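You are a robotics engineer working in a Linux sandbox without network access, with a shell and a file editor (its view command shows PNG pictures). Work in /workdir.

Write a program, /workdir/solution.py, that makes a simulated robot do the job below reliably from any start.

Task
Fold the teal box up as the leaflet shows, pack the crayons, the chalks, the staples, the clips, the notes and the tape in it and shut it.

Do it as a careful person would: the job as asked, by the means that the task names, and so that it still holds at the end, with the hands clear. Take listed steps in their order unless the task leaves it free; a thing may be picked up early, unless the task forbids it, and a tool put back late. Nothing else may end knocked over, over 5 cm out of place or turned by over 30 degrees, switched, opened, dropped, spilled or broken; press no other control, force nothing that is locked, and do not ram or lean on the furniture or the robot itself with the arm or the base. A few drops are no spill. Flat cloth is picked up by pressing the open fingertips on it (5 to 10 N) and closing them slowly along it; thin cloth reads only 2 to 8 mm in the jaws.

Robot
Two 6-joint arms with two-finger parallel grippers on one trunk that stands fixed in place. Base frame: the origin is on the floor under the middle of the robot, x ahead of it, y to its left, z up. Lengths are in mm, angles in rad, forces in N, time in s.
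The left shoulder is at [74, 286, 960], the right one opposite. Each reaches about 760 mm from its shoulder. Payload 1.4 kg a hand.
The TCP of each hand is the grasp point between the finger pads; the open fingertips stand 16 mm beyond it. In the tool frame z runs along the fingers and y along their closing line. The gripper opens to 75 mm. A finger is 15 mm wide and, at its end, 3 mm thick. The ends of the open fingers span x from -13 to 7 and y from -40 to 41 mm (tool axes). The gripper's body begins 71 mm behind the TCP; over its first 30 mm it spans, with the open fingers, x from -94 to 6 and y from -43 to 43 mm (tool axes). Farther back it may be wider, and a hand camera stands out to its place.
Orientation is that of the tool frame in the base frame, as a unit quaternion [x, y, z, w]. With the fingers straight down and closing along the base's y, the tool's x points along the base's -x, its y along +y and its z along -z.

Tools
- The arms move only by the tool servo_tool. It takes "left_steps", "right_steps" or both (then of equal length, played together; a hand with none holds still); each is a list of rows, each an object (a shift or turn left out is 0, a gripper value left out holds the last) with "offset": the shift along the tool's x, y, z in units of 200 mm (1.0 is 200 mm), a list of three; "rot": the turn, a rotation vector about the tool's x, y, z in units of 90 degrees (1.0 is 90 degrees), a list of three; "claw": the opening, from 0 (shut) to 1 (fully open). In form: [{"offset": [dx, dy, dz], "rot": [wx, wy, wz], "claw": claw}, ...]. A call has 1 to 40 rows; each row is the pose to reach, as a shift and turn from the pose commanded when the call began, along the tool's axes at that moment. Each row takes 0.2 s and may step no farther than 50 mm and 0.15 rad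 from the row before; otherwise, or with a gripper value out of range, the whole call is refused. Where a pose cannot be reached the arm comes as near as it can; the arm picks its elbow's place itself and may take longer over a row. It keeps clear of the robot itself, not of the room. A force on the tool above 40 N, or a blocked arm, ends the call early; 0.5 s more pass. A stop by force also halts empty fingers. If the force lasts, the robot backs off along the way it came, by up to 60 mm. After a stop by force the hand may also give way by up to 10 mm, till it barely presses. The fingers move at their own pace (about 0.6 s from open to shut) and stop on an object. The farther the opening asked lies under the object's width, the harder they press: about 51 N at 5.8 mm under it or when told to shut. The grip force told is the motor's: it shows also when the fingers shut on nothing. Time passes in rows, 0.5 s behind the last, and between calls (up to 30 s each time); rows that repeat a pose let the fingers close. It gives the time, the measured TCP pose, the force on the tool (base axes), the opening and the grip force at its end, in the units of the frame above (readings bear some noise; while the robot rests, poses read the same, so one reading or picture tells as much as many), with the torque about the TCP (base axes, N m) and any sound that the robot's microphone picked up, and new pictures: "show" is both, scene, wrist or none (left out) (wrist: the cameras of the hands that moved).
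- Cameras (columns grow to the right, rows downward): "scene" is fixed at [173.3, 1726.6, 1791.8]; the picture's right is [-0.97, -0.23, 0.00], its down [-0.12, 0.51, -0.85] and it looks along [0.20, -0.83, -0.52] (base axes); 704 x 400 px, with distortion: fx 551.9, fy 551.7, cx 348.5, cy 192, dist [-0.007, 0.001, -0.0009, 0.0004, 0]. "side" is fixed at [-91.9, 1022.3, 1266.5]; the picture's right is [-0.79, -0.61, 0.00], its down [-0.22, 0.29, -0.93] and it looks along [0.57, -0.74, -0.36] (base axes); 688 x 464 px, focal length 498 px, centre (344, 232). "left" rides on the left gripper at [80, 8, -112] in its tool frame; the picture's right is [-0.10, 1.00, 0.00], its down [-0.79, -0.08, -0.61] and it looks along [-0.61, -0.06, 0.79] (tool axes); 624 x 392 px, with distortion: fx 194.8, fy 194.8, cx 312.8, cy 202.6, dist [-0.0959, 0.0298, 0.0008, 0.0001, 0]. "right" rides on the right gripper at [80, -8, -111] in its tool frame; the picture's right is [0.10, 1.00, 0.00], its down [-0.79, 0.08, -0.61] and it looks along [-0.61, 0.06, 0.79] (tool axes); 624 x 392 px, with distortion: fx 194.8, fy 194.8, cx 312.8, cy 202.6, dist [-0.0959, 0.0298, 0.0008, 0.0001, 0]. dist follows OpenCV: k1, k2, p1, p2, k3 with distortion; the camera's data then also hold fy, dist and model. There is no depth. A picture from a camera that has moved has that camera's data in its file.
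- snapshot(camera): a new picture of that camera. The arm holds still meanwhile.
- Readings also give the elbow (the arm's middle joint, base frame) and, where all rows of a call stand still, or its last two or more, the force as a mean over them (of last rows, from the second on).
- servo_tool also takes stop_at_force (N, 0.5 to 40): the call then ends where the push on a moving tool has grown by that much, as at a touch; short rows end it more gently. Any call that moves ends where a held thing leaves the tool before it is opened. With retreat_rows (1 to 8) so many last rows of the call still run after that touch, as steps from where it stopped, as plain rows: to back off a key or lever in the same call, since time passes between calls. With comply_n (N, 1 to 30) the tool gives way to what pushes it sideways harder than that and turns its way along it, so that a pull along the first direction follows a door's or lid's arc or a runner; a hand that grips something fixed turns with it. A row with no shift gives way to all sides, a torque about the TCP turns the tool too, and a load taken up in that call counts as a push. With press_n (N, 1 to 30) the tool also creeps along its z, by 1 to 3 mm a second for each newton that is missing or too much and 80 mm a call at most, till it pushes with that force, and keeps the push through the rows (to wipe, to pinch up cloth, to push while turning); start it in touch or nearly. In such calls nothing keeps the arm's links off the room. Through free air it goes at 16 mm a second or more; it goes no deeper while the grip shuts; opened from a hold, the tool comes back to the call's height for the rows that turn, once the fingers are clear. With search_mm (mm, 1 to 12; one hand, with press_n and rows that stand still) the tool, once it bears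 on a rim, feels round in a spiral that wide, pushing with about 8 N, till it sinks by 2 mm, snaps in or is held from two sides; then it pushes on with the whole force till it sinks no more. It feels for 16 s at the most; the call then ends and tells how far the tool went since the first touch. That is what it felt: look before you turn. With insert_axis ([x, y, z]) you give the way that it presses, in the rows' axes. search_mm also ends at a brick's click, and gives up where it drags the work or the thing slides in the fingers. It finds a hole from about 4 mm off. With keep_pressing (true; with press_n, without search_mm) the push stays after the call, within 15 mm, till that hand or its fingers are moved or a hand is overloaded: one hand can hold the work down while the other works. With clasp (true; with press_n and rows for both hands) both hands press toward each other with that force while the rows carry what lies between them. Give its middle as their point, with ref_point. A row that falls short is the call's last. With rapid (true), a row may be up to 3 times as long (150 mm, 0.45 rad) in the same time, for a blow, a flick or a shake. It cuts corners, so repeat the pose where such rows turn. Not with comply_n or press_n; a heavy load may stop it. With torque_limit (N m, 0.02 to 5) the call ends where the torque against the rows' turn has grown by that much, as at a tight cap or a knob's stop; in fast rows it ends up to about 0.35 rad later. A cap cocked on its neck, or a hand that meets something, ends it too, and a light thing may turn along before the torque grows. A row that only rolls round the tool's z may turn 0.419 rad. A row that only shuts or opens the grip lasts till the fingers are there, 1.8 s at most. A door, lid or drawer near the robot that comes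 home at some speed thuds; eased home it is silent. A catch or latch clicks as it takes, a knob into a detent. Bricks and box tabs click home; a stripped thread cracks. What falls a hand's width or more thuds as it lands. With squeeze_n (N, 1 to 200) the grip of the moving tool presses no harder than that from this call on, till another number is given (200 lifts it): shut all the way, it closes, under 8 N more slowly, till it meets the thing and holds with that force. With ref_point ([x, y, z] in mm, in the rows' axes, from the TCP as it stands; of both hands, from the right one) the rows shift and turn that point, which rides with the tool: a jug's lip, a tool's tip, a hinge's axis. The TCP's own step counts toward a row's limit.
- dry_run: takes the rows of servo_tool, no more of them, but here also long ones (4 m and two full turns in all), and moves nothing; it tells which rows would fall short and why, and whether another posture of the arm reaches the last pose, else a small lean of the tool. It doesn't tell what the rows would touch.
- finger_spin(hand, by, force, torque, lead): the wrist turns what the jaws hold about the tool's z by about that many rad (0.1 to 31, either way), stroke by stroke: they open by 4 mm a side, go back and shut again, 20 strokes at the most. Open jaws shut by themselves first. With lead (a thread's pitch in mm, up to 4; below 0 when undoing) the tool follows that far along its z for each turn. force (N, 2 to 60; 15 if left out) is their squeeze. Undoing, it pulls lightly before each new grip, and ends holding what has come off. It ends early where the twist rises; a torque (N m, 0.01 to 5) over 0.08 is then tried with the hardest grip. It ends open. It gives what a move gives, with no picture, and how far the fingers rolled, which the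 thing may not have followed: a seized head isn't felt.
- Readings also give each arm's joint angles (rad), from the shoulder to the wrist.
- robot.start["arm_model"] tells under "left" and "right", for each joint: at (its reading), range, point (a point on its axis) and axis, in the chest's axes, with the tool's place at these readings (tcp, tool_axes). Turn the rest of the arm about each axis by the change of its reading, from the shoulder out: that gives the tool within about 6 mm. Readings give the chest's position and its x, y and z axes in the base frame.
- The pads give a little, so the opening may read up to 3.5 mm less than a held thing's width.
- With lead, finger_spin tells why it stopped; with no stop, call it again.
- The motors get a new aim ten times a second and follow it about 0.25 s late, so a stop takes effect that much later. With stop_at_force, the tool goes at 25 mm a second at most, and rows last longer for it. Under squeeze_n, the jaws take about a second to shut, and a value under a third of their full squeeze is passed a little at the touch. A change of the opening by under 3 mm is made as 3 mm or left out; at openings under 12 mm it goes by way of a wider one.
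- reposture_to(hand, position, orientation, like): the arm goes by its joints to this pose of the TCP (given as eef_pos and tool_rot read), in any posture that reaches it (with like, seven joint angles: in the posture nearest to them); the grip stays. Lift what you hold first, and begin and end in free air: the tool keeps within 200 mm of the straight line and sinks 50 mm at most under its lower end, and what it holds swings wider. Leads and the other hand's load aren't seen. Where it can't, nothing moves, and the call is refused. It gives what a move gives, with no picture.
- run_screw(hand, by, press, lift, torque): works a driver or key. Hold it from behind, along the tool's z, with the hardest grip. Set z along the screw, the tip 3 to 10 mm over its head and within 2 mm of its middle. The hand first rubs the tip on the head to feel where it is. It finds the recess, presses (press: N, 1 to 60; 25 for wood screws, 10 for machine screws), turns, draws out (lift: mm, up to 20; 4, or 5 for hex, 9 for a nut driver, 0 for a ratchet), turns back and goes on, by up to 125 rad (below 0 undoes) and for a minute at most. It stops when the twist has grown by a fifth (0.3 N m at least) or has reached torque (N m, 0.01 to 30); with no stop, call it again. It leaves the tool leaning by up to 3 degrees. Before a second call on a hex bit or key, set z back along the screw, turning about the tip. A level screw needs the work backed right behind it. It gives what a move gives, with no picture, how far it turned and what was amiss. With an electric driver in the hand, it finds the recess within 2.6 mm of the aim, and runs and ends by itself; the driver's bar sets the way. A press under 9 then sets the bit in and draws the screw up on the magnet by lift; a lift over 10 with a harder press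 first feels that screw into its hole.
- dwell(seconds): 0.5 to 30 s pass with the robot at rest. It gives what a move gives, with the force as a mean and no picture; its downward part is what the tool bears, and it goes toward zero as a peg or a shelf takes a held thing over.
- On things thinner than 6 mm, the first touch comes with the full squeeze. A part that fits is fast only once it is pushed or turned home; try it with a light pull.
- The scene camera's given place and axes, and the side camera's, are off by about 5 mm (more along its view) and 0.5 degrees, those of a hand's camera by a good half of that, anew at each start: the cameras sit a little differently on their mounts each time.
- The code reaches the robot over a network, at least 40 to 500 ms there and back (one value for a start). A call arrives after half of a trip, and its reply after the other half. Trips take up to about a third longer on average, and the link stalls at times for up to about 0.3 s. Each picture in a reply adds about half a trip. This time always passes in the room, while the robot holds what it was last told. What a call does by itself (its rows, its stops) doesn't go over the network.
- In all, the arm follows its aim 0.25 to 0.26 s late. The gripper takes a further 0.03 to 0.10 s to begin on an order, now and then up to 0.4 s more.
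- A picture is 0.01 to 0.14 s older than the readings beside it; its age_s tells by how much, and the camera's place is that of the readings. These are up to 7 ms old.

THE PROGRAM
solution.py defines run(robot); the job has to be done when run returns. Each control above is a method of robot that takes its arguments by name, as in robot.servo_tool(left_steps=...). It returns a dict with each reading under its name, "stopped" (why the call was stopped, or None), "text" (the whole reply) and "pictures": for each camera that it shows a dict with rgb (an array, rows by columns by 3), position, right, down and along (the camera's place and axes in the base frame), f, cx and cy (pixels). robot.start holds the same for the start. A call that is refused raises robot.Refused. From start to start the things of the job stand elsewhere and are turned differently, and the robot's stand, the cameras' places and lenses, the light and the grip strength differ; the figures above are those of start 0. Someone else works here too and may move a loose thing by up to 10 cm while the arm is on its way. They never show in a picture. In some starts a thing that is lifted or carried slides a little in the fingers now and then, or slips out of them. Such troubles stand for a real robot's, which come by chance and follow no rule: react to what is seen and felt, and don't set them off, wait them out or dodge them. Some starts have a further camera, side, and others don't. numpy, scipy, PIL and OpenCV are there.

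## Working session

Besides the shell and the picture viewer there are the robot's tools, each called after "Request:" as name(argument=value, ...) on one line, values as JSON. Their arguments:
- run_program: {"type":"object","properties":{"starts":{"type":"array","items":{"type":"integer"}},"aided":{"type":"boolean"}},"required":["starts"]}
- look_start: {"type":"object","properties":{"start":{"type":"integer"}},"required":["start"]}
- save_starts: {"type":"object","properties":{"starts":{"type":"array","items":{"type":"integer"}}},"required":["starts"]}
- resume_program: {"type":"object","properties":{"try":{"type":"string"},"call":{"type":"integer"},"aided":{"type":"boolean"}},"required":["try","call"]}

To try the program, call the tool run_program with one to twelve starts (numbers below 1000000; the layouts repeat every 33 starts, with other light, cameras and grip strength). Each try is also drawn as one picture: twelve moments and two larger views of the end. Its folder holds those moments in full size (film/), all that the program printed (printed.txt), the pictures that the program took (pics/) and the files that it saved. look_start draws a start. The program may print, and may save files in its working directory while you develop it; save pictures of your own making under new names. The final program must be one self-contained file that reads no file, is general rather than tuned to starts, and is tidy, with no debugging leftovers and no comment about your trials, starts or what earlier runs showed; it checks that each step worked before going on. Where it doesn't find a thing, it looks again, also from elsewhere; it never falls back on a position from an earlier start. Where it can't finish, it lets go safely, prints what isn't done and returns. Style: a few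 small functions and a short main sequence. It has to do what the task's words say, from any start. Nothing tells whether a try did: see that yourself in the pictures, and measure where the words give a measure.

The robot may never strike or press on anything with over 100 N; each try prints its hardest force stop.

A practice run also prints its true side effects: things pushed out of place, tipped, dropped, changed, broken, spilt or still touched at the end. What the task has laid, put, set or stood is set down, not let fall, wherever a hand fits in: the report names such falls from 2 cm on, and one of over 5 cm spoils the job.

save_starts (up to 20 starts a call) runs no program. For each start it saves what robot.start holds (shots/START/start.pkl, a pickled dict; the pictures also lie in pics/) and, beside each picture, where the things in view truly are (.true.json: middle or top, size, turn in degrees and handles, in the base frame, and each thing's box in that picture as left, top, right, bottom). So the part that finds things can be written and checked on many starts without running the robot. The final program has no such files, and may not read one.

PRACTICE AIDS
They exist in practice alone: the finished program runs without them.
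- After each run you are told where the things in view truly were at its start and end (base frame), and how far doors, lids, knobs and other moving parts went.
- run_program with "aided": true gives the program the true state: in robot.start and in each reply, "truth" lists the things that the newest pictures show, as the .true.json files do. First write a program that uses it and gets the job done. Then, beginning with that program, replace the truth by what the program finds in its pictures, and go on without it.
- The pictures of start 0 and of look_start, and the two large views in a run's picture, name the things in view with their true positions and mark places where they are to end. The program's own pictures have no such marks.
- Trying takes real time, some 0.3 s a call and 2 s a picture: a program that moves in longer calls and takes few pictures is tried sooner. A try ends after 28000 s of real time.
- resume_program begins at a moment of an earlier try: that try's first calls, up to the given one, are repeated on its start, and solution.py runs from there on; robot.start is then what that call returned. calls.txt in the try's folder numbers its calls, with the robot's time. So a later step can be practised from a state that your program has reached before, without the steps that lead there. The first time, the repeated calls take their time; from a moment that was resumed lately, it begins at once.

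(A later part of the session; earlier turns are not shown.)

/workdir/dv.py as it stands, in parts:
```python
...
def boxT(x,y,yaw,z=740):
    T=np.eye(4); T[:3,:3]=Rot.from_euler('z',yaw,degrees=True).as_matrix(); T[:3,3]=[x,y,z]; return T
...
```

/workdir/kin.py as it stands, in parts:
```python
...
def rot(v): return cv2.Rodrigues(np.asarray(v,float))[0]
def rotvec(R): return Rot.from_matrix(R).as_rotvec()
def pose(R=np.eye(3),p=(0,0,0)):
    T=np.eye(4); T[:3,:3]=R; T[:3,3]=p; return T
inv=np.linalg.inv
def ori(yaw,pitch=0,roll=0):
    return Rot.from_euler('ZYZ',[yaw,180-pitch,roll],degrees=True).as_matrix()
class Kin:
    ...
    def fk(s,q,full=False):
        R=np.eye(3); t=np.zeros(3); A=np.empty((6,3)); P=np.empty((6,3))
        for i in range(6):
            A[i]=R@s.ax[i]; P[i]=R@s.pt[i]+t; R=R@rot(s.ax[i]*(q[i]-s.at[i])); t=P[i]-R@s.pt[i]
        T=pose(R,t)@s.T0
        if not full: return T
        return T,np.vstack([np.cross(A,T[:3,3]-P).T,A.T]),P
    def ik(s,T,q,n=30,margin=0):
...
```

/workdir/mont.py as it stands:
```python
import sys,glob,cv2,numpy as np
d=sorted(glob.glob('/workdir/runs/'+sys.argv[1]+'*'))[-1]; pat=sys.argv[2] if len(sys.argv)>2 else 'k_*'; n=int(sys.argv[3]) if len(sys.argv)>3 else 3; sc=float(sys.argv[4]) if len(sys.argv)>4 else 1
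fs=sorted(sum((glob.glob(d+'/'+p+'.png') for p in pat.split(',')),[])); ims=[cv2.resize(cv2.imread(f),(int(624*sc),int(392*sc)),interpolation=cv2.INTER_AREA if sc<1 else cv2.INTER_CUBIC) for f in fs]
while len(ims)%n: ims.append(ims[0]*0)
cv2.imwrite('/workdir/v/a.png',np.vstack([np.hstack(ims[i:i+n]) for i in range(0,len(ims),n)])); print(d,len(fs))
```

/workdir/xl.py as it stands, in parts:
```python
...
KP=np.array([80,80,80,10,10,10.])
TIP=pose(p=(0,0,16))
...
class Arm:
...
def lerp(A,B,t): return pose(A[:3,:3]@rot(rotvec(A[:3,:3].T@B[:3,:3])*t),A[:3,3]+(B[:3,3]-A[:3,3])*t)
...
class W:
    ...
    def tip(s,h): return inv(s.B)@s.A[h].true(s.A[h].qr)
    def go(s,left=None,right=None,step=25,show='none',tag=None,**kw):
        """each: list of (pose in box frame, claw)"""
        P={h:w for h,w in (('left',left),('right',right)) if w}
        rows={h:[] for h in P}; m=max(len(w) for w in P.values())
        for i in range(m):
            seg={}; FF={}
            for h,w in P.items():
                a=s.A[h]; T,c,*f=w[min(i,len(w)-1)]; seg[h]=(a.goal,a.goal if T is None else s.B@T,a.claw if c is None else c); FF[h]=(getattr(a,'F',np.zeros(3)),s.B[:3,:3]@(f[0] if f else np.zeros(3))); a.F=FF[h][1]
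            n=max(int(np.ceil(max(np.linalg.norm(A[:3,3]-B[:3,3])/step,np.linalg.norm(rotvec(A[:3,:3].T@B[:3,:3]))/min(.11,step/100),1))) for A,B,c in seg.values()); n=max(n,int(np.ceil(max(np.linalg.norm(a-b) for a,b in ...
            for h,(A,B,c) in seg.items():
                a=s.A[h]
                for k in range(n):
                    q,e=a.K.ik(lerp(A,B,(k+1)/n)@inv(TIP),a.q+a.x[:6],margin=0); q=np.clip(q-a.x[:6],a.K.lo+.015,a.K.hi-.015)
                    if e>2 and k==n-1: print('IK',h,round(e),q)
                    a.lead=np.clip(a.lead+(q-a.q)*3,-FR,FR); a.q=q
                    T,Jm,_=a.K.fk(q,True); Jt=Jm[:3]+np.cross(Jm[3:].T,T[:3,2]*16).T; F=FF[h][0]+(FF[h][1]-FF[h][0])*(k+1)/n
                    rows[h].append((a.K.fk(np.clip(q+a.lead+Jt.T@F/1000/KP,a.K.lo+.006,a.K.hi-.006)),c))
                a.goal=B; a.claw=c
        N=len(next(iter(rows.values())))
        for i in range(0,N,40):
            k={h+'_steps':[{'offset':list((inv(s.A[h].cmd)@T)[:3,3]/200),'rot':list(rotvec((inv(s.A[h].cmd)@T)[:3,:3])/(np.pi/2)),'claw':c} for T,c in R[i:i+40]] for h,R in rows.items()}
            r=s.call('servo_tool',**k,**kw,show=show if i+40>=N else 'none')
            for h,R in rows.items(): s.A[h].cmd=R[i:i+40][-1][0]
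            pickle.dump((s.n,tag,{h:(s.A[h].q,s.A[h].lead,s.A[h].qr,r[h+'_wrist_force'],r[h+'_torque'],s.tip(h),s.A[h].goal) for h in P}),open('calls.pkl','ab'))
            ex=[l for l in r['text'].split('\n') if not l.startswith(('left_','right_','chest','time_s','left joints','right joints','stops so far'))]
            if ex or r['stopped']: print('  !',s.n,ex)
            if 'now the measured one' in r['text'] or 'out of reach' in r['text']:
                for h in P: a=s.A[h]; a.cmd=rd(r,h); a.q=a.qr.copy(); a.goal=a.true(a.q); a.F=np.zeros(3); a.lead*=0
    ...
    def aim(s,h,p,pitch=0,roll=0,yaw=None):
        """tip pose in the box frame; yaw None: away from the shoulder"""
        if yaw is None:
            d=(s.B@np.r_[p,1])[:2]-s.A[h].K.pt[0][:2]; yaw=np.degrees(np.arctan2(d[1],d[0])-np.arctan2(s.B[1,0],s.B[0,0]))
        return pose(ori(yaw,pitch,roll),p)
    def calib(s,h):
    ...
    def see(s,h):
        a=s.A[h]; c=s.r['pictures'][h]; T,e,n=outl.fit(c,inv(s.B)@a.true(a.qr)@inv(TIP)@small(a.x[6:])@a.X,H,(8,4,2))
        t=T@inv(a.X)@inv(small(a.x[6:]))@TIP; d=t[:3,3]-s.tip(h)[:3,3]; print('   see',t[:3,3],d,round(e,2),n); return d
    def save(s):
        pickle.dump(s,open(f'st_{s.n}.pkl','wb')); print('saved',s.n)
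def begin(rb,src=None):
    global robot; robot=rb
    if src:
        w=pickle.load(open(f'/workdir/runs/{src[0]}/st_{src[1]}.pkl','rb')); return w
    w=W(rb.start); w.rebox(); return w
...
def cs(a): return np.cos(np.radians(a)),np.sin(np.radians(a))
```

View /workdir/v/a.png

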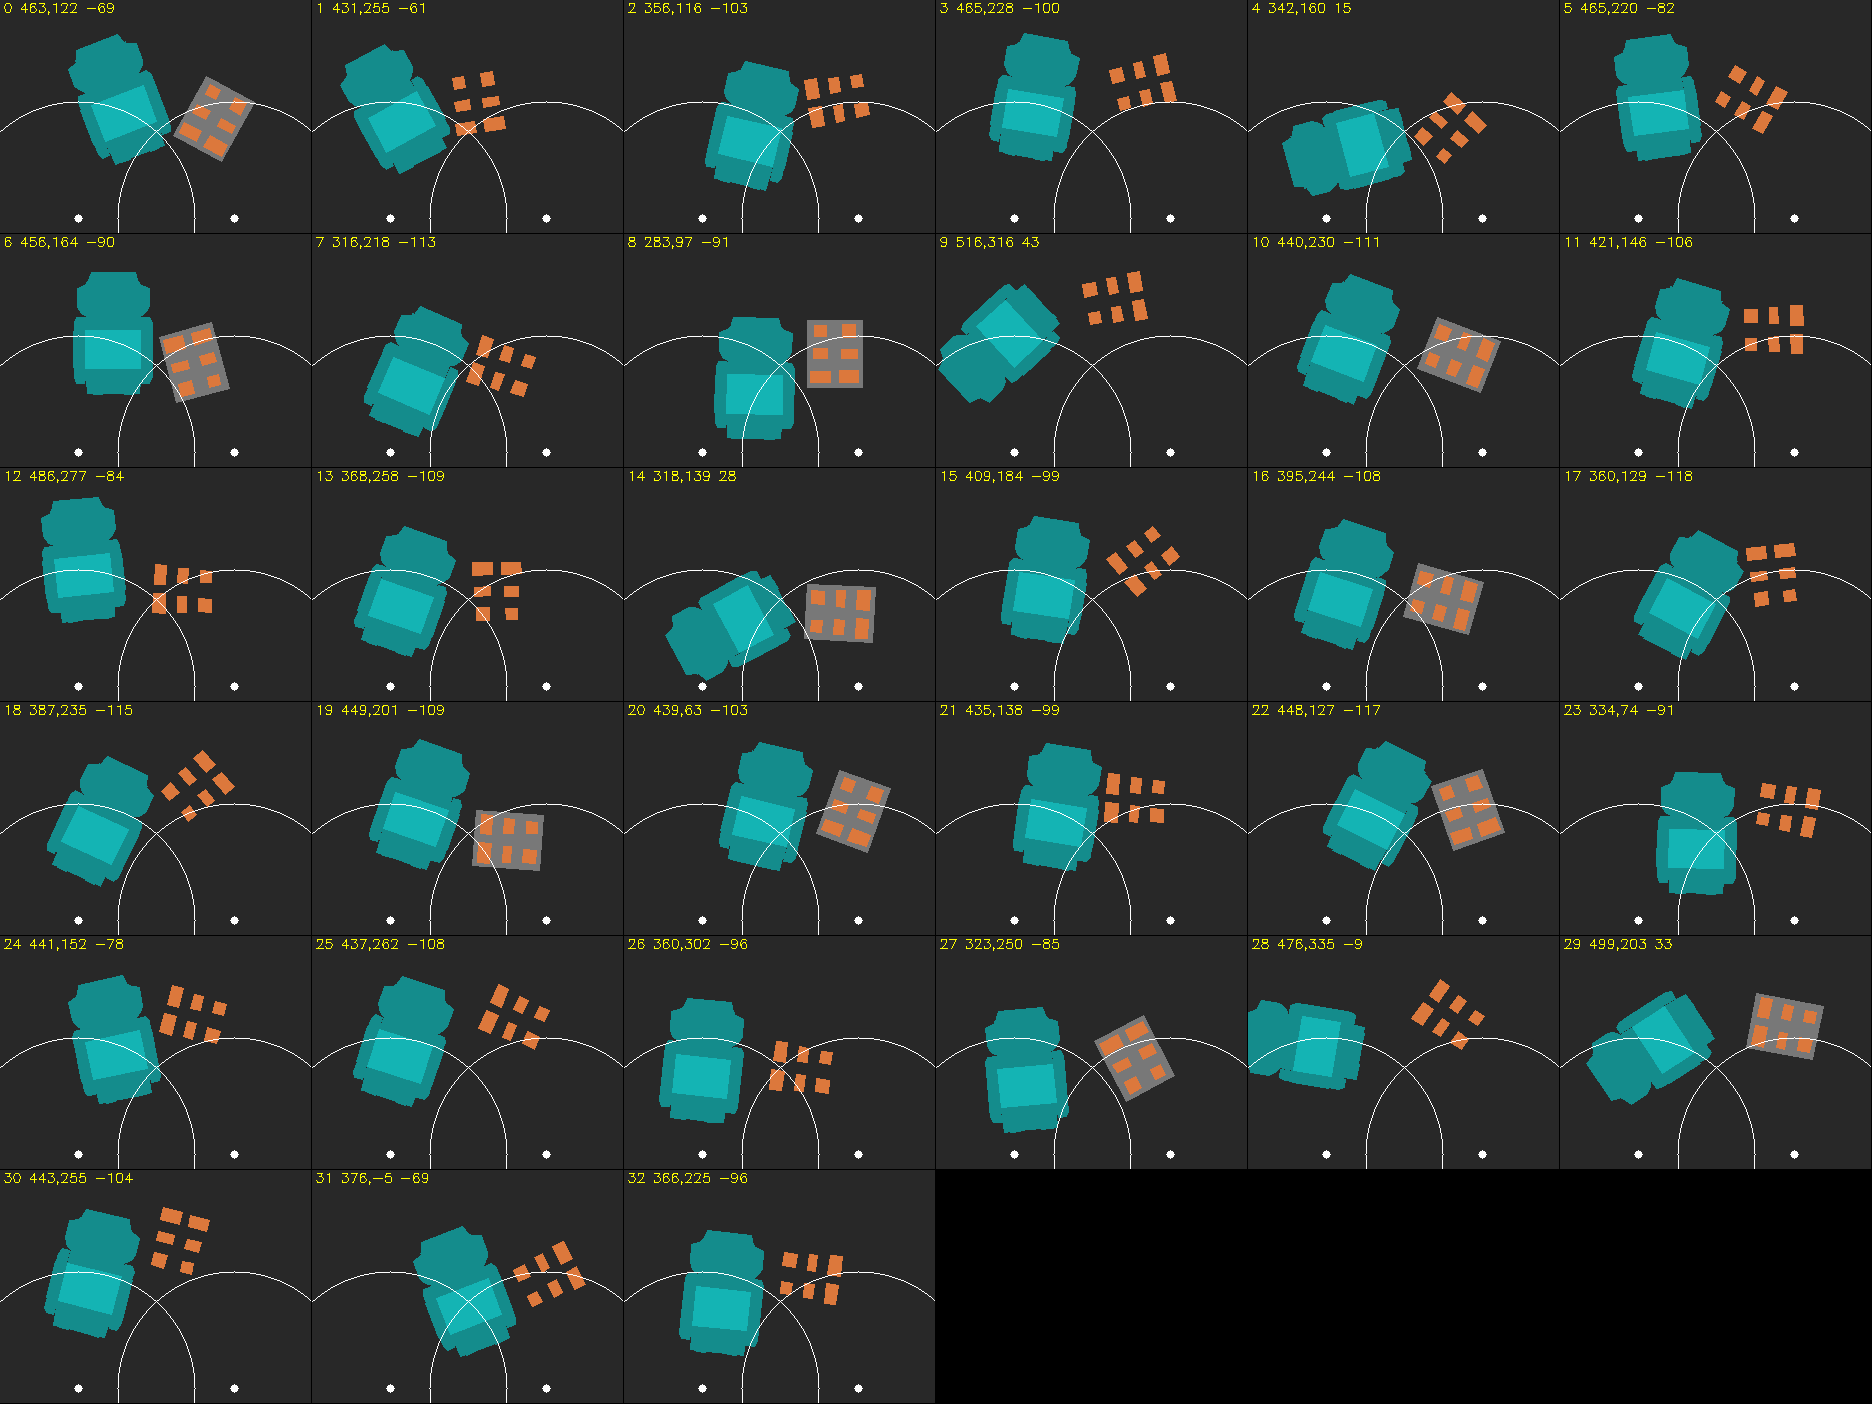

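```bash
cd /workdir; python3 - <<'E'
import re
s=open('kin.py').read()
s+='''    def ikp(s,T,q,off=0,w=25,n=40,margin=.02):
        """position of the fingertip first"""
        q=np.clip(np.array(q,float),s.lo+margin,s.hi-margin); W=np.array([1,1,1,w,w,w])
        for i in range(n):
            C,Jm,_=s.fk(q+off,True); d=C[:3,2]*16; Jm[:3]+=np.cross(Jm[3:].T,d).T
            e=np.r_[T[:3,3]-C[:3,3]-d,cv2.Rodrigues(T[:3,:3]@C[:3,:3].T)[0].ravel()]*W; A=Jm*W[:,None]; free=np.ones(6)
            for k in range(3):
                B=A*free; d=np.linalg.solve(B.T@B+4*np.eye(6),B.T@e)
                out=((q<=s.lo+margin)&(d<0))|((q>=s.hi-margin)&(d>0))
                if not out.any(): break
                free[out]=0
            if np.abs(d).max()<1e-4: break
            q=np.clip(q+d*min(1,.3/np.abs(d).max()),s.lo+margin,s.hi-margin)
        return q,np.linalg.norm(e[:3]),np.degrees(np.linalg.norm(e[3:])/w)
'''
open('kin.py','w').write(s)
s=open('xl.py').read()
s=s.replace("""q,e=a.K.ik(lerp(A,B,(k+1)/n)@inv(TIP),a.q+a.x[:6],margin=0); q=np.clip(q-a.x[:6],a.K.lo+.015,a.K.hi-.015)
                    if e>2 and k==n-1: print('IK',h,round(e),q)""","""q,e,eo=a.K.ikp(lerp(A,B,(k+1)/n),a.q,a.x[:6])
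                    if (e>2 or eo>4) and k==n-1 and i==m-1: print('IK',h,round(e),round(eo),q)""")
s=s.replace("""        N=len(next(iter(rows.values())))
""","""        new={h:[] for h in rows}
        for i in range(len(rows[h])):
            pv={h:(R[i-1][0] if i else s.A[h].cmd) for h,R in rows.items()}
            n=int(max(max(np.linalg.norm(pv[h][:3,3]-R[i][0][:3,3])/48,np.linalg.norm(rotvec(pv[h][:3,:3].T@R[i][0][:3,:3]))/.14) for h,R in rows.items()))+1
            for h,R in rows.items(): new[h]+=[(lerp(pv[h],R[i][0],(k+1)/n),R[i][1]) for k in range(n)]
        rows=new
        N=len(next(iter(rows.values())))
""")
s=s.replace("n=max(n,int(np.ceil(max(np.linalg.norm(a-b) for a,b in FF.values())/2)))","n=max(n,int(np.ceil(max(np.linalg.norm(a-b) for a,b in FF.values())/fstep)))").replace("step=25,show='none',tag=None,**kw","step=25,show='none',tag=None,fstep=2,**kw")
s+='''Z=np.array([0,0,1.])
def jaw(p,u,lean,sg=1,pitch=0,gap=0):
    """the outer finger's inner corner at p; u: outward; fingers point inward by lean; sg 1: fin side to the left of u"""
    u=np.r_[u,0.][:3]; c,s_=cs(lean); z=-u*s_-Z*c; b=u*c-Z*s_; x=-sg*np.cross(Z,u); R=np.array([x,np.cross(z,x),z]).T
    return pose(R@rot([0,np.radians(-pitch),0]),np.asarray(p)-b*gap/2)
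'''
open('xl.py','w').write(s)
E
cat > t1.py <<'E'
from xl import *
st=pickle.load(open('shots/15/start.pkl','rb'))
B=dv.boxT(409,184,-99)
print(jaw((0,0,0),(-1,0),0,-1,20)[:3,:3], ori(90,20))
for h in ('left','right'):
  a=Arm(st,h)
  for nm,p,u in (('lside',(-152,0,2),(-1,0)),('rside',(152,0,2),(1,0)),('lfear',(-125,-130,2),(0,-1)),('rfear',(125,-130,2),(0,-1)),('front',(0,-170,2),(0,-1)),('lwing',(-139,200,2),(-1,0)),('rwing',(139,200,2),(1,0))):
    for sg in (1,-1):
        o=[]
        for lean in (0,25,45):
            T=B@jaw(p,u,lean,sg); d=T[:2,3]-a.K.pt[0][:2]
            q,e,eo=a.K.ikp(T,[np.arctan2(d[1],d[0]),1.5,1,1,1.5,0]); o.append((round(e),round(eo)))
        print(h,nm,sg,o,q)
print(a.K.lo,a.K.hi)
E
python3 t1.py
```

```text
[[ 0.  -1.   0. ]
 [-0.9  0.   0.3]
 [-0.3  0.  -0.9]] [[-0.  -1.   0. ]
 [-0.9  0.   0.3]
 [-0.3  0.  -0.9]]
left lside 1 [(1, 38), (1, 26), (0, 14)] [-0.5  1.2  1.3  1.3  0.9  2. ]
left lside -1 [(0, 0), (0, 0), (0, 0)] [-0.3  1.2  1.   1.3  0.9 -0.7]
left rside 1 [(0, 0), (0, 0), (0, 10)] [0.9 1.4 0.6 1.5 2.2 0.8]
left rside -1 [(2, 77), (2, 90), (2, 70)] [ 1.1  1.3  2.1 -1.5  3.1  2. ]
left lfear 1 [(0, 0), (0, 0), (1, 15)] [-0.1  0.2  3.  -0.6  1.4 -1.7]
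left lfear -1 [(0, 0), (0, 0), (0, 0)] [-0.7  0.6  3.  -1.1  1.   0.9]
left rfear 1 [(0, 0), (0, 0), (0, 0)] [ 1.3  0.6  2.6 -0.4  2.3 -0.6]
left rfear -1 [(0, 3), (0, 9), (0, 10)] [ 1.   0.6  3.  -1.2  2.   2. ]
left front 1 [(0, 0), (0, 0), (0, 4)] [ 1.2  0.5  3.  -0.8  2.3 -0.6]
left front -1 [(0, 0), (0, 5), (1, 24)] [ 0.7  0.1  3.  -0.2  2.   2. ]
left lwing 1 [(13, 49), (19, 44), (28, 39)] [-0.3  1.6  0.4  1.4  0.8  2. ]
left lwing -1 [(29, 11), (37, 14), (44, 18)] [-0.2  1.5  0.4  1.2  0.8 -0.2]
left rwing 1 [(39, 15), (49, 22), (46, 31)] [0.7 1.6 0.2 1.2 2.3 0.3]
left rwing -1 [(41, 75), (0, 71), (1, 57)] [ 0.8  1.6  1.1 -0.9  3.1  2. ]
right lside 1 [(84, 24), (146, 37), (198, 51)] [ 1.1  1.5  0.4  1.2  1.5 -1.5]
right lside -1 [(99, 27), (151, 39), (191, 50)] [1.1 1.5 0.4 1.1 1.9 1. ]
right rside 1 [(0, 0), (0, 0), (0, 0)] [ 0.5  0.8  1.9 -0.2  1.   0.8]
right rside -1 [(0, 3), (0, 6), (0, 4)] [ 0.7  0.7  2.3 -0.5  1.1 -2. ]
right lfear 1 [(26, 52), (1, 48), (0, 39)] [ 1.4  1.4  1.  -0.2  2.6  2. ]
right lfear -1 [(74, 24), (65, 22), (61, 21)] [ 1.4  1.5  0.4  0.7  2.3 -0.3]
right rfear 1 [(1, 36), (1, 42), (1, 39)] [ 1.3  0.8  2.5 -1.   2.4  2. ]
right rfear -1 [(0, 0), (0, 0), (0, 0)] [ 1.4  1.   1.4  0.7  2.4 -0. ]
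right front 1 [(1, 46), (1, 50), (1, 42)] [ 1.5  1.1  1.9 -0.8  2.7  2. ]
right front -1 [(19, 7), (15, 6), (15, 6)] [ 1.5  1.7  0.1  1.3  2.3 -0. ]
right lwing 1 [(142, 31), (204, 44), (257, 60)] [ 0.9  1.5  0.4  1.1  1.6 -1.6]
right lwing -1 [(164, 34), (207, 44), (240, 54)] [0.9 1.5 0.4 0.9 2.  0.7]
right rwing 1 [(42, 16), (19, 7), (0, 2)] [0.3 1.6 0.3 0.8 0.9 0.7]
right rwing -1 [(16, 21), (0, 21), (0, 16)] [ 0.4  1.1  1.5 -0.1  1.  -2. ]
[-2.6 -1.5  0.  -1.5  0.  -2.1] [3.  2.1 3.1 1.5 3.1 2.1]
```

```bash
cd /workdir; python3 - <<'E'
from xl import *
np.set_printoptions(precision=2)
for s in (15,3):
  st=pickle.load(open(f'shots/{s}/start.pkl','rb'))
  print(st.get('chest position'),[k for k in st])
  for h in ('left','right'):
    a=Arm(st,h); K=a.K
    T,Jm,P=K.fk(np.array([0,0,0,0,np.pi/2,0]),True)
    print(h,'\n',np.c_[Jm[3:].T,P],'\n',T[:3],K.lo,K.hi)
E
```

```text
[0.1, 0.2, 960.0] ['stopped', 'text', 'time_s', 'left_eef_pos', 'left_tool_rot', 'left_wrist_force', 'left_torque', 'left_opening', 'left_gripper_force', 'left_joint angles', 'left_elbow', 'right_eef_pos', 'right_tool_rot', 'right_wrist_force', 'right_torque', 'right_opening', 'right_gripper_force', 'right_joint angles', 'right_elbow', 'chest position', 'chest axes', 'pictures', 'arm_model']
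left 
 [[   0.      0.     -1.     60.    300.    919.1 ]
 [   0.      1.      0.     79.98  299.98  960.  ]
 [   0.      1.      0.     80.04  300.03 1223.98]
 [   0.      1.     -0.     20.05  300.   1468.92]
 [  -1.      0.     -0.    -19.51  300.08 1542.93]
 [   0.      0.     -1.     20.03  300.   1578.23]] 
 [[   1.      0.     -0.     63.96]
 [  -0.      1.     -0.    300.  ]
 [   0.      0.      1.   1709.15]] [-2.58 -1.54  0.03 -1.54  0.03 -2.06] [3.02 2.06 3.05 1.54 3.11 2.06]
right 
 [[   0.      0.      1.     60.   -300.    919.1 ]
 [  -0.      1.      0.     79.95 -299.96  960.  ]
 [  -0.      1.     -0.     79.95 -300.02 1224.04]
 [  -0.      1.     -0.     19.94 -300.01 1469.05]
 [   1.      0.      0.    -19.53 -300.02 1543.07]
 [  -0.      0.      1.     19.91 -300.03 1578.36]] 
 [[   1.     -0.     -0.     63.91]
 [   0.      1.      0.   -299.99]
 [   0.     -0.      1.   1709.39]] [-2.58 -1.54  0.03 -1.54  0.03 -2.06] [3.02 2.06 3.05 1.54 3.11 2.06]
[0.0, 0.0, 960.1] ['stopped', 'text', 'time_s', 'left_eef_pos', 'left_tool_rot', 'left_wrist_force', 'left_torque', 'left_opening', 'left_gripper_force', 'left_joint angles', 'left_elbow', 'right_eef_pos', 'right_tool_rot', 'right_wrist_force', 'right_torque', 'right_opening', 'right_gripper_force', 'right_joint angles', 'right_elbow', 'chest position', 'chest axes', 'pictures', 'arm_model']
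left 
 [[   0.      0.     -1.     60.    300.    919.1 ]
 [  -0.      1.      0.     80.    299.95  960.  ]
 [  -0.      1.      0.     79.96  299.94 1224.04]
 [  -0.      1.      0.     19.96  299.97 1469.11]
 [  -1.     -0.     -0.    -19.52  299.96 1543.18]
 [   0.      0.     -1.     20.    300.03 1578.41]] 
 [[   1.     -0.     -0.     63.99]
 [   0.      1.     -0.    299.97]
 [   0.      0.      1.   1709.45]] [-2.58 -1.54  0.03 -1.54  0.03 -2.06] [3.02 2.06 3.05 1.54 3.11 2.06]
right 
 [[   0.      0.      1.     60.   -300.    919.1 ]
 [   0.      1.      0.     80.02 -299.97  960.  ]
 [   0.      1.      0.     80.   -300.02 1224.03]
 [   0.      1.     -0.     19.96 -299.94 1469.03]
 [   1.     -0.      0.    -19.52 -300.   1543.05]
 [  -0.      0.      1.     20.01 -299.97 1578.33]] 
 [[   1.      0.     -0.     63.99]
 [  -0.      1.      0.   -300.  ]
 [   0.     -0.      1.   1709.38]] [-2.58 -1.54  0.03 -1.54  0.03 -2.06] [3.02 2.06 3.05 1.54 3.11 2.06]
```

```bash
cd /workdir; python3 - <<'E'
s=open('kin.py').read()
s=s[:s.index('    def ikp(')]
s+='''    def solve(s,R,p):
        """R (n,3,3), p fingertip (n,3) -> q (n,6), reach margin"""
        g=s.ax[0][2]; g=np.sign(g); z=R[...,2]; W=p-R[...,0]*44-z*182.4-[s.pt[0][0],s.pt[0][1],960]
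        psi=np.arctan2(W[...,1],W[...,0]); e=np.stack([np.cos(psi),np.sin(psi),0*psi],-1); n=np.stack([-e[...,1],e[...,0],0*psi],-1)
        th=np.arctan2((z*e).sum(-1),z[...,2])%(2*np.pi); a=e*np.cos(th)[...,None]-np.sin(th)[...,None]*[0,0,1]
        q5=np.arccos(g*(z*n).sum(-1)); q6=g*np.arctan2((R[...,0]*np.cross(z,a)).sum(-1),(R[...,0]*a).sum(-1))
        r=np.hypot(W[...,0],W[...,1])-20-74*np.sin(th); h=W[...,2]-74*np.cos(th); c=(r*r+h*h-264**2-252.2**2)/(2*264*252.2); ga=np.arccos(np.clip(c,-1,1))
        q2=np.arctan2(r,h)-np.arctan2(252.2*np.sin(ga),264+252.2*np.cos(ga)); q3=ga+.2402
        return np.stack([g*psi,q2,q3,th-q2-q3,q5,q6],-1),c
    def ikp(s,T,q,off=0,margin=.02):
        d=T[:2,3]-s.pt[0][:2]; n=np.r_[-d[1],d[0],0]/np.linalg.norm(d); A=np.r_[0,np.arange(.25,70,.25),-np.arange(.25,50,.25)]
        R=Rot.from_rotvec(-np.radians(A)[:,None]*n).as_matrix()@T[:3,:3]; ro=0
        for k in range(3):
            q,c=s.solve(R,T[:3,3]); ex=q[:,5]-off[5]-np.clip(q[:,5]-off[5],s.lo[5]+margin,s.hi[5]-margin)
            if k<2: R=R@Rot.from_rotvec(np.c_[0*ex,0*ex,-ex*np.sign(s.ax[0][2])]).as_matrix(); ro=ro+ex
        q=q-off; bad=np.maximum(0,np.maximum(s.lo+margin-q,q-s.hi+margin))[:,:5].sum(1)+np.maximum(c-.97,0)
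        i=np.argmin(bad*1e5+abs(A)); q=np.clip(q[i],s.lo+margin,s.hi-margin); C=s.fk(q+off)
        return q,np.linalg.norm(C[:3,3]+16*C[:3,2]-T[:3,3]),np.degrees(np.linalg.norm(rotvec(C[:3,:3].T@T[:3,:3])))
'''
open('kin.py','w').write(s)
E
sed -i 's/1.5,1,1,1.5,0\])/1.5,1,1,1.5,0],np.zeros(6))/' t1.py; python3 t1.py
```

```text
[[ 0.  -1.   0. ]
 [-0.9  0.   0.3]
 [-0.3  0.  -0.9]] [[-0.  -1.   0. ]
 [-0.9  0.   0.3]
 [-0.3  0.  -0.9]]
left lside 1 [(0, 47), (0, 33), (0, 19)] [-0.5  1.   1.5  1.1  1.   2. ]
left lside -1 [(0, 0), (0, 0), (0, 0)] [-0.3  1.2  1.   1.3  0.9 -0.7]
left rside 1 [(0, 0), (0, 0), (0, 13)] [0.9 1.4 0.6 1.5 2.2 0.9]
left rside -1 [(0, 30), (0, 18), (0, 8)] [ 1.   1.3  0.9  1.5  2.1 -2. ]
left lfear 1 [(0, 0), (0, 0), (0, 16)] [-0.1  0.2  3.  -0.6  1.4 -1.7]
left lfear -1 [(0, 0), (0, 0), (0, 0)] [-0.7  0.6  3.  -1.1  1.   0.9]
left rfear 1 [(0, 0), (0, 0), (0, 0)] [ 1.3  0.6  2.6 -0.4  2.3 -0.6]
left rfear -1 [(0, 4), (0, 13), (0, 17)] [ 1.1  0.5  2.9 -0.8  2.2  2. ]
left front 1 [(0, 0), (0, 0), (0, 9)] [ 1.1  0.4  3.  -0.7  2.1 -0.8]
left front -1 [(0, 0), (0, 5), (0, 24)] [ 0.4  0.   3.  -0.2  1.8  1.8]
left lwing 1 [(0, 55), (0, 50), (0, 50)] [-0.3  1.5  0.5  1.1  0.8  2. ]
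left lwing -1 [(0, 18), (0, 25), (0, 37)] [-0.2  1.5  0.5  0.9  0.7 -0.5]
left rwing 1 [(0, 24), (0, 35), (0, 51)] [0.7 1.5 0.5 0.8 2.4 0.7]
left rwing -1 [(0, 43), (0, 46), (0, 55)] [ 0.8  1.5  0.5  0.9  2.4 -2. ]
right lside 1 [(0, 51), (18, 70), (89, 70)] [ 1.2  1.6  0.2  0.9  1.9 -1.7]
right lside -1 [(0, 58), (22, 70), (93, 70)] [1.  1.5 0.2 0.9 1.8 1.3]
right rside 1 [(0, 0), (0, 0), (0, 0)] [ 0.5  0.8  1.9 -0.2  1.   0.8]
right rside -1 [(0, 4), (0, 7), (0, 5)] [ 0.7  0.7  2.3 -0.5  1.1 -2. ]
right lfear 1 [(0, 58), (0, 51), (0, 46)] [1.4 1.5 0.5 0.6 2.4 2. ]
right lfear -1 [(0, 42), (0, 44), (0, 58)] [ 1.4  1.6  0.5 -0.1  2.5 -0.1]
right rfear 1 [(0, 42), (0, 53), (0, 61)] [1.3 0.8 1.8 0.4 2.4 1.9]
right rfear -1 [(0, 0), (0, 0), (0, 0)] [ 1.4  1.   1.4  0.7  2.4 -0. ]
right front 1 [(0, 52), (0, 60), (0, 58)] [ 1.5  1.4  0.7  1.1  2.4 -2. ]
right front -1 [(0, 12), (0, 11), (0, 15)] [1.5 1.5 0.5 1.  2.4 0.1]
right lwing 1 [(56, 70), (96, 70), (166, 70)] [ 1.   1.6  0.2  0.8  2.1 -1.9]
right lwing -1 [(62, 70), (104, 70), (172, 70)] [0.9 1.6 0.2 0.8 2.  1.2]
right rwing 1 [(0, 26), (0, 13), (0, 5)] [0.3 1.5 0.5 0.6 0.9 0.6]
right rwing -1 [(0, 24), (0, 24), (0, 22)] [ 0.4  1.1  1.2  0.3  0.9 -2. ]
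[-2.6 -1.5  0.  -1.5  0.  -2.1] [3.  2.1 3.1 1.5 3.1 2.1]
```

```bash
cd /workdir; cat > solution.py <<'E'
import sys; sys.path.insert(0,'/workdir')
from xl import *
def run(robot):
    w=begin(robot)
    w.calib('left'); w.go(left=[(w.aim('left',(-200,-30,150),10),0)])
    w.calib('right')
    Hd=lambda z:w.aim('right',(10,-10,z),35)
    w.go(right=[(Hd(40),0),(Hd(14),0)])
    w.go(right=[(Hd(7),0),(Hd(7),0,(0,0,-18))],step=5,tag='press')
    w.save()
    u=np.array([-1.,0,0]); d=np.zeros(3)
    def at(a,r,lean,z0=1.5): c,s=cs(a); return jaw(np.array([-106.5,0,z0])+r*(c*u+s*Z)-d,u,lean,-1,0,22.5)
    for lean,F,st in ((25,10,8),(40,12,8),(10,14,14)):
        w.go(left=[(at(0,56,lean,40),.3),(at(0,52,lean,12),.3)],show='wrist'); d+=w.see('left')-d
        w.go(left=[(at(0,50,lean,5),.3),(at(0,49,lean,1),.3),(at(0,49,lean,1),.3,(0,0,-2))],step=4,tag='down',show='wrist'); w.see('left')
        w.go(left=[(at(0,45.5,lean,1),.3,(2,0,-2)),(at(0,45.5,lean,1),.3,(F,0,-1))],step=4,tag='push',show='wrist'); w.see('left')
        def arc(a): c,s=cs(a); return (at(a,45.5,lean,1),.3,-F*(c*u+s*Z))
        w.go(left=[arc(a) for a in range(st,45,st)],step=20,fstep=9,tag='lift',show='wrist')
        ok=w.T['left side']['now']>10
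        w.go(left=[(at(40,70,lean),.3)],tag='off',show='wrist',fstep=5)
        if ok: break
    w.save()
E
```

```text
(no output)
```

Request:
run_program(starts=[15], aided=true)

```text
start 15: the program ran to its end; ended at 72 s after 28 calls; force stops 1, the hardest at 40 N; side effects: pack is still touched; picture: runs/012_start15/film.png
truly, at the start (base frame, mm): teal box middle [409.0, 184.0, 741.0], turned -99.0 degrees; crayons middle [448.0, -168.0, 761.0], turned 40.0 degrees; teal box inside top [410.0, 183.0, 743.0], turned -99.0 degrees; chalks middle [532.0, -97.0, 761.0], turned 40.0 degrees; staples middle [504.0, -235.0, 760.0], turned 40.0 degrees; clips middle [589.0, -165.0, 761.0], turned 40.0 degrees; notes middle [561.0, -303.0, 761.0], turned 40.0 degrees; tape middle [645.0, -232.0, 761.0], turned 40.0 degrees; teal box right front ear middle [290.0, 73.0, 741.0], turned to -0.0 degrees (shut 90.0, open 0.0); teal box right side middle [387.0, 56.0, 741.0], turned to 0.0 degrees (shut 90.0, open 0.0); teal box front wall middle [313.0, 200.0, 741.0], turned to -0.0 degrees (shut 90.0, open 0.0); teal box wall top middle [288.0, 204.0, 741.0], turned to -0.0 degrees (shut 90.0, open 0.0); teal box inner wall middle [263.0, 208.0, 741.0], turned to -0.0 degrees (shut 90.0, open 0.0); teal box right back ear middle [482.0, 41.0, 741.0], turned to 0.0 degrees (shut 90.0, open 0.0); teal box back wall middle [504.0, 168.0, 741.0], turned to -0.0 degrees (shut 90.0, open 0.0); teal box left front ear middle [332.0, 327.0, 741.0], turned to -0.0 degrees (shut 90.0, open 0.0)
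truly, at the end (base frame, mm): teal box middle [403.0, 106.0, 741.0], turned -94.0 degrees; crayons middle [448.0, -168.0, 761.0], turned 40.0 degrees; teal box inside top [405.0, 106.0, 743.0], turned -94.0 degrees; chalks middle [532.0, -97.0, 761.0], turned 40.0 degrees; staples middle [504.0, -235.0, 760.0], turned 40.0 degrees; clips middle [589.0, -165.0, 761.0], turned 40.0 degrees; notes middle [561.0, -303.0, 761.0], turned 40.0 degrees; tape middle [645.0, -232.0, 761.0], turned 40.0 degrees; teal box left side middle [412.0, 235.0, 742.0], turned to 0.7 degrees (shut 90.0, open 0.0); teal box front wall middle [307.0, 112.0, 742.0], turned to 0.0 degrees (shut 90.0, open 0.0); teal box left front ear middle [312.0, 241.0, 742.0], turned to 0.2 degrees (shut 90.0, open 0.0); teal box wall top middle [281.0, 114.0, 742.0], turned to -0.0 degrees (shut 90.0, open 0.0); teal box left back ear middle [507.0, 228.0, 742.0], turned to 0.2 degrees (shut 90.0, open 0.0); teal box back wall middle [500.0, 100.0, 741.0], turned to 0.0 degrees (shut 90.0, open 0.0); teal box inner wall middle [255.0, 116.0, 742.0], turned to -0.0 degrees (shut 90.0, open 0.0); teal box right side middle [395.0, -23.0, 742.0], turned to 0.1 degrees (shut 90.0, open 0.0)
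truly, parts that move: teal box right front ear turns from 90 (shut) to 0 (open) degrees: -0 at the start, -0 to -0 on the way, 0 at the end; teal box right side turns from 90 (shut) to 0 (open) degrees: 0 at the start, 0 to 0.1 on the way, 0.1 at the end; teal box front wall turns from 90 (shut) to 0 (open) degrees: -0 at the start, -0 to 0.1 on the way, 0 at the end; teal box wall top turns from 90 (shut) to 0 (open) degrees: -0 at the start, -0 to -0 on the way, -0 at the end; teal box inner wall turns from 90 (shut) to 0 (open) degrees: -0 at the start, -0 to -0 on the way, -0 at the end; teal box right back ear turns from 90 (shut) to 0 (open) degrees: 0 at the start, 0 to 0 on the way, 0 at the end; teal box back wall turns from 90 (shut) to 0 (open) degrees: -0 at the start, -0 to -0 on the way, 0 at the end; teal box left front ear turns from 90 (shut) to 0 (open) degrees: -0 at the start, -0 to 0.2 on the way, 0.2 at the end
left 5 [ -6.4  26.4 -40.7  51.7   1.9  -4.    1.   -2.6  -0.7   5.3   4.4  -4.9] 1.23
IK right 0 11 [0.8 1.1 0.5 1.1 1.6 0. ]
right 5 [-0.6 -0.3  7.8 -1.5 13.5 28.1 -0.7  1.  -0.1  0.6  1.3 -1.1] 0.74
  ! 13 ['stopped in row 11 (right hand): the arm was blocked (hand on something outside); the commanded pose is now the measured one']
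13 press r [  9.8 -10.7   7.3] F[-1.5 -0.2  0.3] o0.0
saved 13
   see [-146.5    1.1   14.3] [1.6 4.8 1.8] 0.06 97
15 down l [-148.    -7.4    3.5] F[-2.2  0.5  7.7] o21.7 {} [([409.0, 185.0, 741.0], -100.0, 0)]
   see [-143.4   -3.5    3.8] [4.5 3.9 0.3] 0.09 91
16 push l [-118.7  -11.2    6.8] F[-5.   0.2  1.1] o22.3 {} [([406.0, 161.0, 741.0], -99.0, 0)]
   see [-129.2   -7.4    4.6] [-10.5   3.8  -2.2] 0.05 56
17 lift l [-96.3 -22.6  22.3] F[ 0.4 -0.2 -0.1] o22.0 {} [([405.0, 155.0, 741.0], -98.0, 0)]
18 off l [-151.2   -9.4   43.9] F[-1.9  2.9 -0.5] o22.0 {} [([405.0, 155.0, 741.0], -98.0, 0)]
   see [-165.8   -4.3   12.1] [-17.6   5.9  -0.1] 0.11 65
20 down l [-133.2   -9.5    7.1] F[-3.2  1.9  5.1] o22.0 {} [([405.0, 155.0, 741.0], -98.0, 0)]
   see [-161.5   -3.7    9.4] [-28.4   5.8   2.3] 0.14 115
  ! 21 ['stopped in row 3 (left hand): the force on the tool passed its limit at 40 N (the readings are from after the stop); the commanded pose is now the measured one']
21 push l [-123.5   -9.8    8.3] F[0.  0.  0.4] o22.0 {} [([405.0, 155.0, 741.0], -98.0, 0)]
   see [-149.8   -5.9    8.7] [-26.3   3.9   0.4] 0.16 103
22 lift l [-83.4 -17.2  29.7] F[-2.7  3.4 -0.5] o22.0 {} [([406.0, 155.0, 741.0], -98.0, 0)]
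23 off l [-132.    -9.8   46.3] F[-0.1 -0.8 -1.5] o22.0 {} [([406.0, 155.0, 741.0], -98.0, 0)]
   see [-155.2   -1.6   15.7] [-24.8   3.7   2. ] 0.06 60
25 down l [-120.    -5.2    0.2] F[-1.8  3.3  5.3] o22.0 {} [([406.0, 155.0, 741.0], -98.0, 0)]
   see [-137.1   -2.7   -0.6] [-17.1   2.5  -0.8] 0.09 54
26 push l [-68.9  -9.5   5.4] F[-4.3 -0.4  0.4] o22.3 {'left side': 1} [([402.0, 114.0, 741.0], -96.0, 0)]
   see [-68.9  -9.5   5.4] [ 0. -0.  0.] 9 0
27 lift l [-54.1 -17.4  20.3] F[-0.7  0.1 -0.6] o22.0 {} [([403.0, 106.0, 741.0], -94.0, 0)]
28 off l [-123.7   -5.3   45.8] F[-0.1 -2.1  0. ] o22.0 {} [([403.0, 106.0, 741.0], -94.0, 0)]
saved 28
```

```bash
cd /workdir; python3 - <<'E'
from xl import *
np.set_printoptions(precision=2)
for run,n,F in (('012_start15',13,18),('011_start23',16,14)):
    w=pickle.load(open(f'runs/{run}/st_{n}.pkl','rb')); a=w.A['right']; q=a.qr
    T,Jm,_=a.K.fk(q,True); Jt=Jm[:3]+np.cross(Jm[3:].T,T[:3,2]*16).T
    dq=Jt.T@[0,0,-F]/1000/KP; T2=a.K.fk(q+dq); print(q,dq,T2[:3,3]-T[:3,3],np.linalg.norm(T2[:3,3]-T[:3,3]),np.degrees(rotvec(T2[:3,:3]@T[:3,:3].T)))
E
tail -5 runs/012_start15/calls.txt | cut -c1-300; sed -n 13p runs/012_start15/calls.txt | cut -c1-400; python3 mont.py 012 'k_015*,k_016*,k_020*,k_021*' 2 1
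```

```text
[ 0.96  1.03  1.24  0.25  1.56 -0.03] [0.   0.13 0.08 0.2  0.   0.  ] [-62.05 -88.2  -96.15] 144.481652512256 [-19.06  13.4   -0.06]
[ 0.76  0.72  1.88  0.02  1.25 -0.53] [0.   0.08 0.05 0.13 0.04 0.  ] [-44.62 -52.79 -50.83] 85.80353968354692 [-11.88   9.04  -1.03]
24 63.0 s servo_tool
25 65.4 s servo_tool
26 68.1 s servo_tool
27 69.7 s servo_tool
28 71.4 s servo_tool
13 39.2 s servo_tool
/workdir/runs/012_start15 4
```

View /workdir/v/a.png

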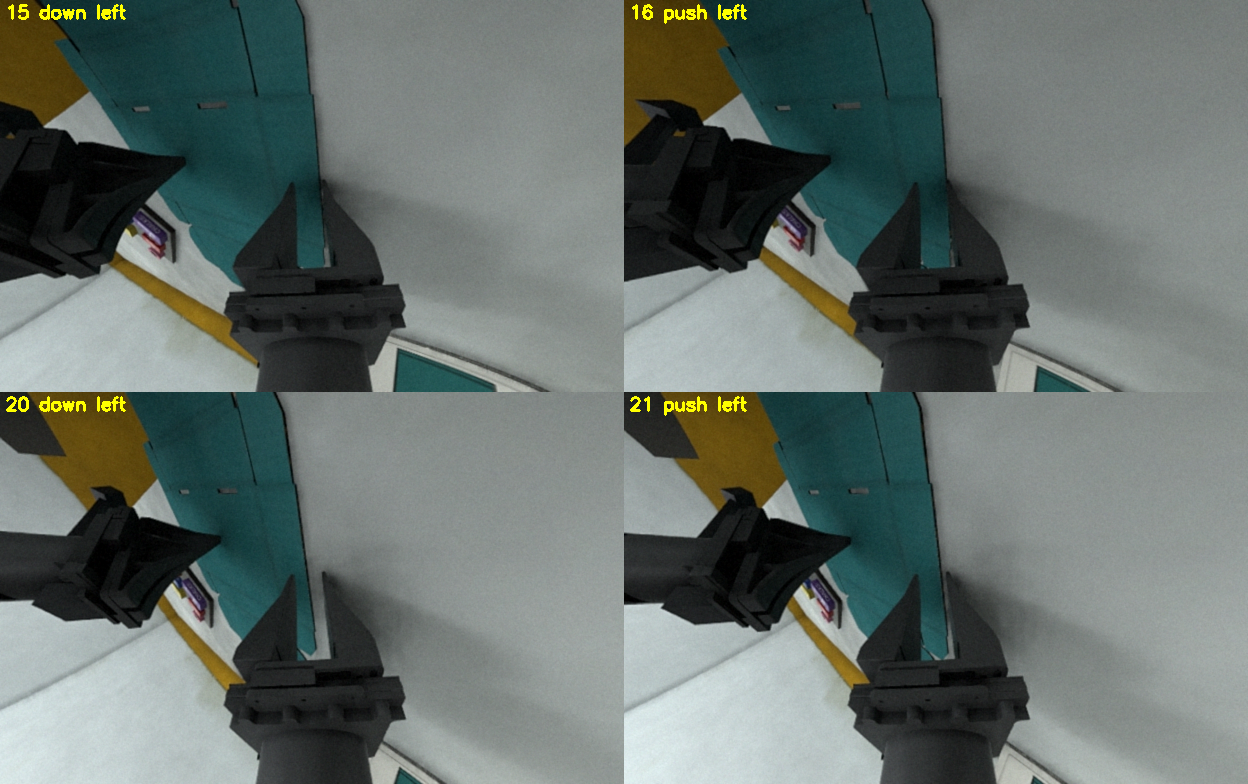

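```bash
cd /workdir; cat > solution.py <<'E'
import sys; sys.path.insert(0,'/workdir')
from xl import *
def run(robot):
    w=begin(robot,('012_start15',13))
    Hd=lambda z:w.aim('right',(10,-10,z),25)
    w.go(right=[(Hd(20),0),(Hd(7),0)],step=12)
    N=12
    w.go(right=[(Hd(5),0),(Hd(5),0,(0,0,-N))],step=5,tag='press')
    w.save()
    u=np.array([-1.,0,0]); d=np.zeros(3)
    def at(a,r,lean,z0=1.5): c,s=cs(a); return jaw(np.array([-106.5,0,z0])+r*(c*u+s*Z)-d,u,lean,-1,0,22.5)
    for lean,F,st in ((20,9,8),(30,12,8),(8,12,14)):
        w.go(left=[(at(0,56,lean,40),.3),(at(0,50,lean,12),.3)],show='wrist'); d+=w.see('left')-d
        w.go(left=[(at(0,47,lean,5),.3),(at(0,47,lean,1),.3),(at(0,47,lean,1),.3,(0,0,-1))],step=4,tag='down',show='wrist'); w.see('left')
        w.go(left=[(at(0,45.5,lean,1),.3,(2,0,0)),(at(0,45.5,lean,1),.3,(F,0,0))],right=[(None,0,(0,0,-N)),(None,0,(-F/2,0,-N))],step=4,tag='push',show='wrist'); w.see('left')
        def arc(a): c,s=cs(a); return (at(a,45.5,lean,1),.3,-F*(c*u+s*Z)+3*(c*Z-s*u))
        w.go(left=[arc(a) for a in range(st,45,st)],step=20,fstep=9,tag='lift',show='wrist')
        ok=w.T['left side']['now']>10
        w.go(left=[(at(40,70,lean),.3)],right=[(None,0,(0,0,-N))],tag='off',show='wrist',fstep=5)
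        if ok: break
    w.save()
E
```

```text
(no output)
```

Request:
resume_program(try="runs/012_start15", call=13, aided=true)

```text
start 15: the program ran to its end; ended at 54 s after 7 calls; force stops 0; side effects: pack is still touched; picture: runs/013_start15/film.png
truly, at the start (base frame, mm): teal box middle [409.0, 184.0, 741.0], turned -99.0 degrees; crayons middle [448.0, -168.0, 761.0], turned 40.0 degrees; teal box inside top [410.0, 183.0, 743.0], turned -99.0 degrees; chalks middle [532.0, -97.0, 761.0], turned 40.0 degrees; staples middle [504.0, -235.0, 760.0], turned 40.0 degrees; clips middle [589.0, -165.0, 761.0], turned 40.0 degrees; notes middle [561.0, -303.0, 761.0], turned 40.0 degrees; tape middle [645.0, -232.0, 761.0], turned 40.0 degrees; teal box right front ear middle [290.0, 73.0, 741.0], turned to -0.0 degrees (shut 90.0, open 0.0); teal box right side middle [387.0, 56.0, 741.0], turned to 0.0 degrees (shut 90.0, open 0.0); teal box front wall middle [313.0, 200.0, 741.0], turned to -0.0 degrees (shut 90.0, open 0.0); teal box wall top middle [288.0, 204.0, 741.0], turned to -0.0 degrees (shut 90.0, open 0.0); teal box inner wall middle [263.0, 208.0, 741.0], turned to -0.0 degrees (shut 90.0, open 0.0); teal box right back ear middle [482.0, 41.0, 741.0], turned to 0.0 degrees (shut 90.0, open 0.0); teal box back wall middle [504.0, 168.0, 741.0], turned to -0.0 degrees (shut 90.0, open 0.0); teal box left front ear middle [332.0, 327.0, 741.0], turned to -0.0 degrees (shut 90.0, open 0.0)
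truly, at the end (base frame, mm): teal box middle [409.0, 184.0, 741.0], turned -100.0 degrees; crayons middle [448.0, -168.0, 761.0], turned 40.0 degrees; teal box inside top [411.0, 184.0, 743.0], turned -100.0 degrees; chalks middle [532.0, -97.0, 761.0], turned 40.0 degrees; staples middle [504.0, -235.0, 760.0], turned 40.0 degrees; clips middle [589.0, -165.0, 761.0], turned 40.0 degrees; notes middle [561.0, -303.0, 761.0], turned 40.0 degrees; tape middle [645.0, -232.0, 761.0], turned 40.0 degrees; teal box left side middle [431.0, 312.0, 741.0], turned to 0.0 degrees (shut 90.0, open 0.0); teal box front wall middle [314.0, 200.0, 741.0], turned to 0.0 degrees (shut 90.0, open 0.0); teal box right side middle [388.0, 57.0, 741.0], turned to 0.0 degrees (shut 90.0, open 0.0); teal box wall top middle [288.0, 205.0, 742.0], turned to -0.0 degrees (shut 90.0, open 0.0); teal box left front ear middle [333.0, 328.0, 742.0], turned to 0.1 degrees (shut 90.0, open 0.0); teal box back wall middle [505.0, 168.0, 741.0], turned to 0.0 degrees (shut 90.0, open 0.0); teal box left back ear middle [526.0, 296.0, 742.0], turned to 0.1 degrees (shut 90.0, open 0.0); teal box inner wall middle [263.0, 209.0, 742.0], turned to -0.0 degrees (shut 90.0, open 0.0)
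truly, parts that move: teal box right front ear turns from 90 (shut) to 0 (open) degrees: -0 at the start, -0 to -0 on the way, 0 at the end; teal box right side turns from 90 (shut) to 0 (open) degrees: 0 at the start, 0 to 0 on the way, 0 at the end; teal box front wall turns from 90 (shut) to 0 (open) degrees: -0 at the start, -0 to -0 on the way, 0 at the end; teal box wall top turns from 90 (shut) to 0 (open) degrees: -0 at the start, -0 to -0 on the way, -0 at the end; teal box inner wall turns from 90 (shut) to 0 (open) degrees: -0 at the start, -0 to -0 on the way, -0 at the end; teal box right back ear turns from 90 (shut) to 0 (open) degrees: 0 at the start, 0 to 0 on the way, 0 at the end; teal box back wall turns from 90 (shut) to 0 (open) degrees: -0 at the start, -0 to -0 on the way, 0 at the end; teal box left front ear turns from 90 (shut) to 0 (open) degrees: -0 at the start, -0 to 0.1 on the way, 0.1 at the end
15 press r [ 18.2 -15.3   3. ] F[ 2.  -0.8 14.4] o0.0
saved 15
   see [-143.3    1.4   13.5] [1.4 5.8 3.3] 0.1 94
17 down l [-145.4   -5.8    2.7] F[-1.2  2.7  6.6] o22.0 {} [([409.0, 185.0, 741.0], -100.0, 0)]
   see [-141.9   -2.7    5. ] [3.5 3.1 2.4] 0.06 81
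18 push l [-140.4   -6.9    3.3] F[-10.2   2.2   4.9] o22.6 r [ 16.1 -17.3   3.5] F[ 8.3 -2.5 16.1] o0.0 {} [([409.0, 185.0, 741.0], -100.0, 0)]
   see [-141.5   -3.4    5. ] [-1.1  3.5  1.8] 0.09 80
19 lift l [-138.4   -6.8   13.4] F[-10.4   2.7  -2.2] o22.9 {'left side': 11} [([409.0, 184.0, 741.0], -100.0, 0)]
20 off l [-151.9  -11.5   41.4] F[ 0.3 -0.2 -1.3] o22.0 r [ 18.9 -15.    2.9] F[ 3.8 -3.1 15.6] o0.0 {} [([409.0, 184.0, 741.0], -100.0, 0)]
saved 20
```

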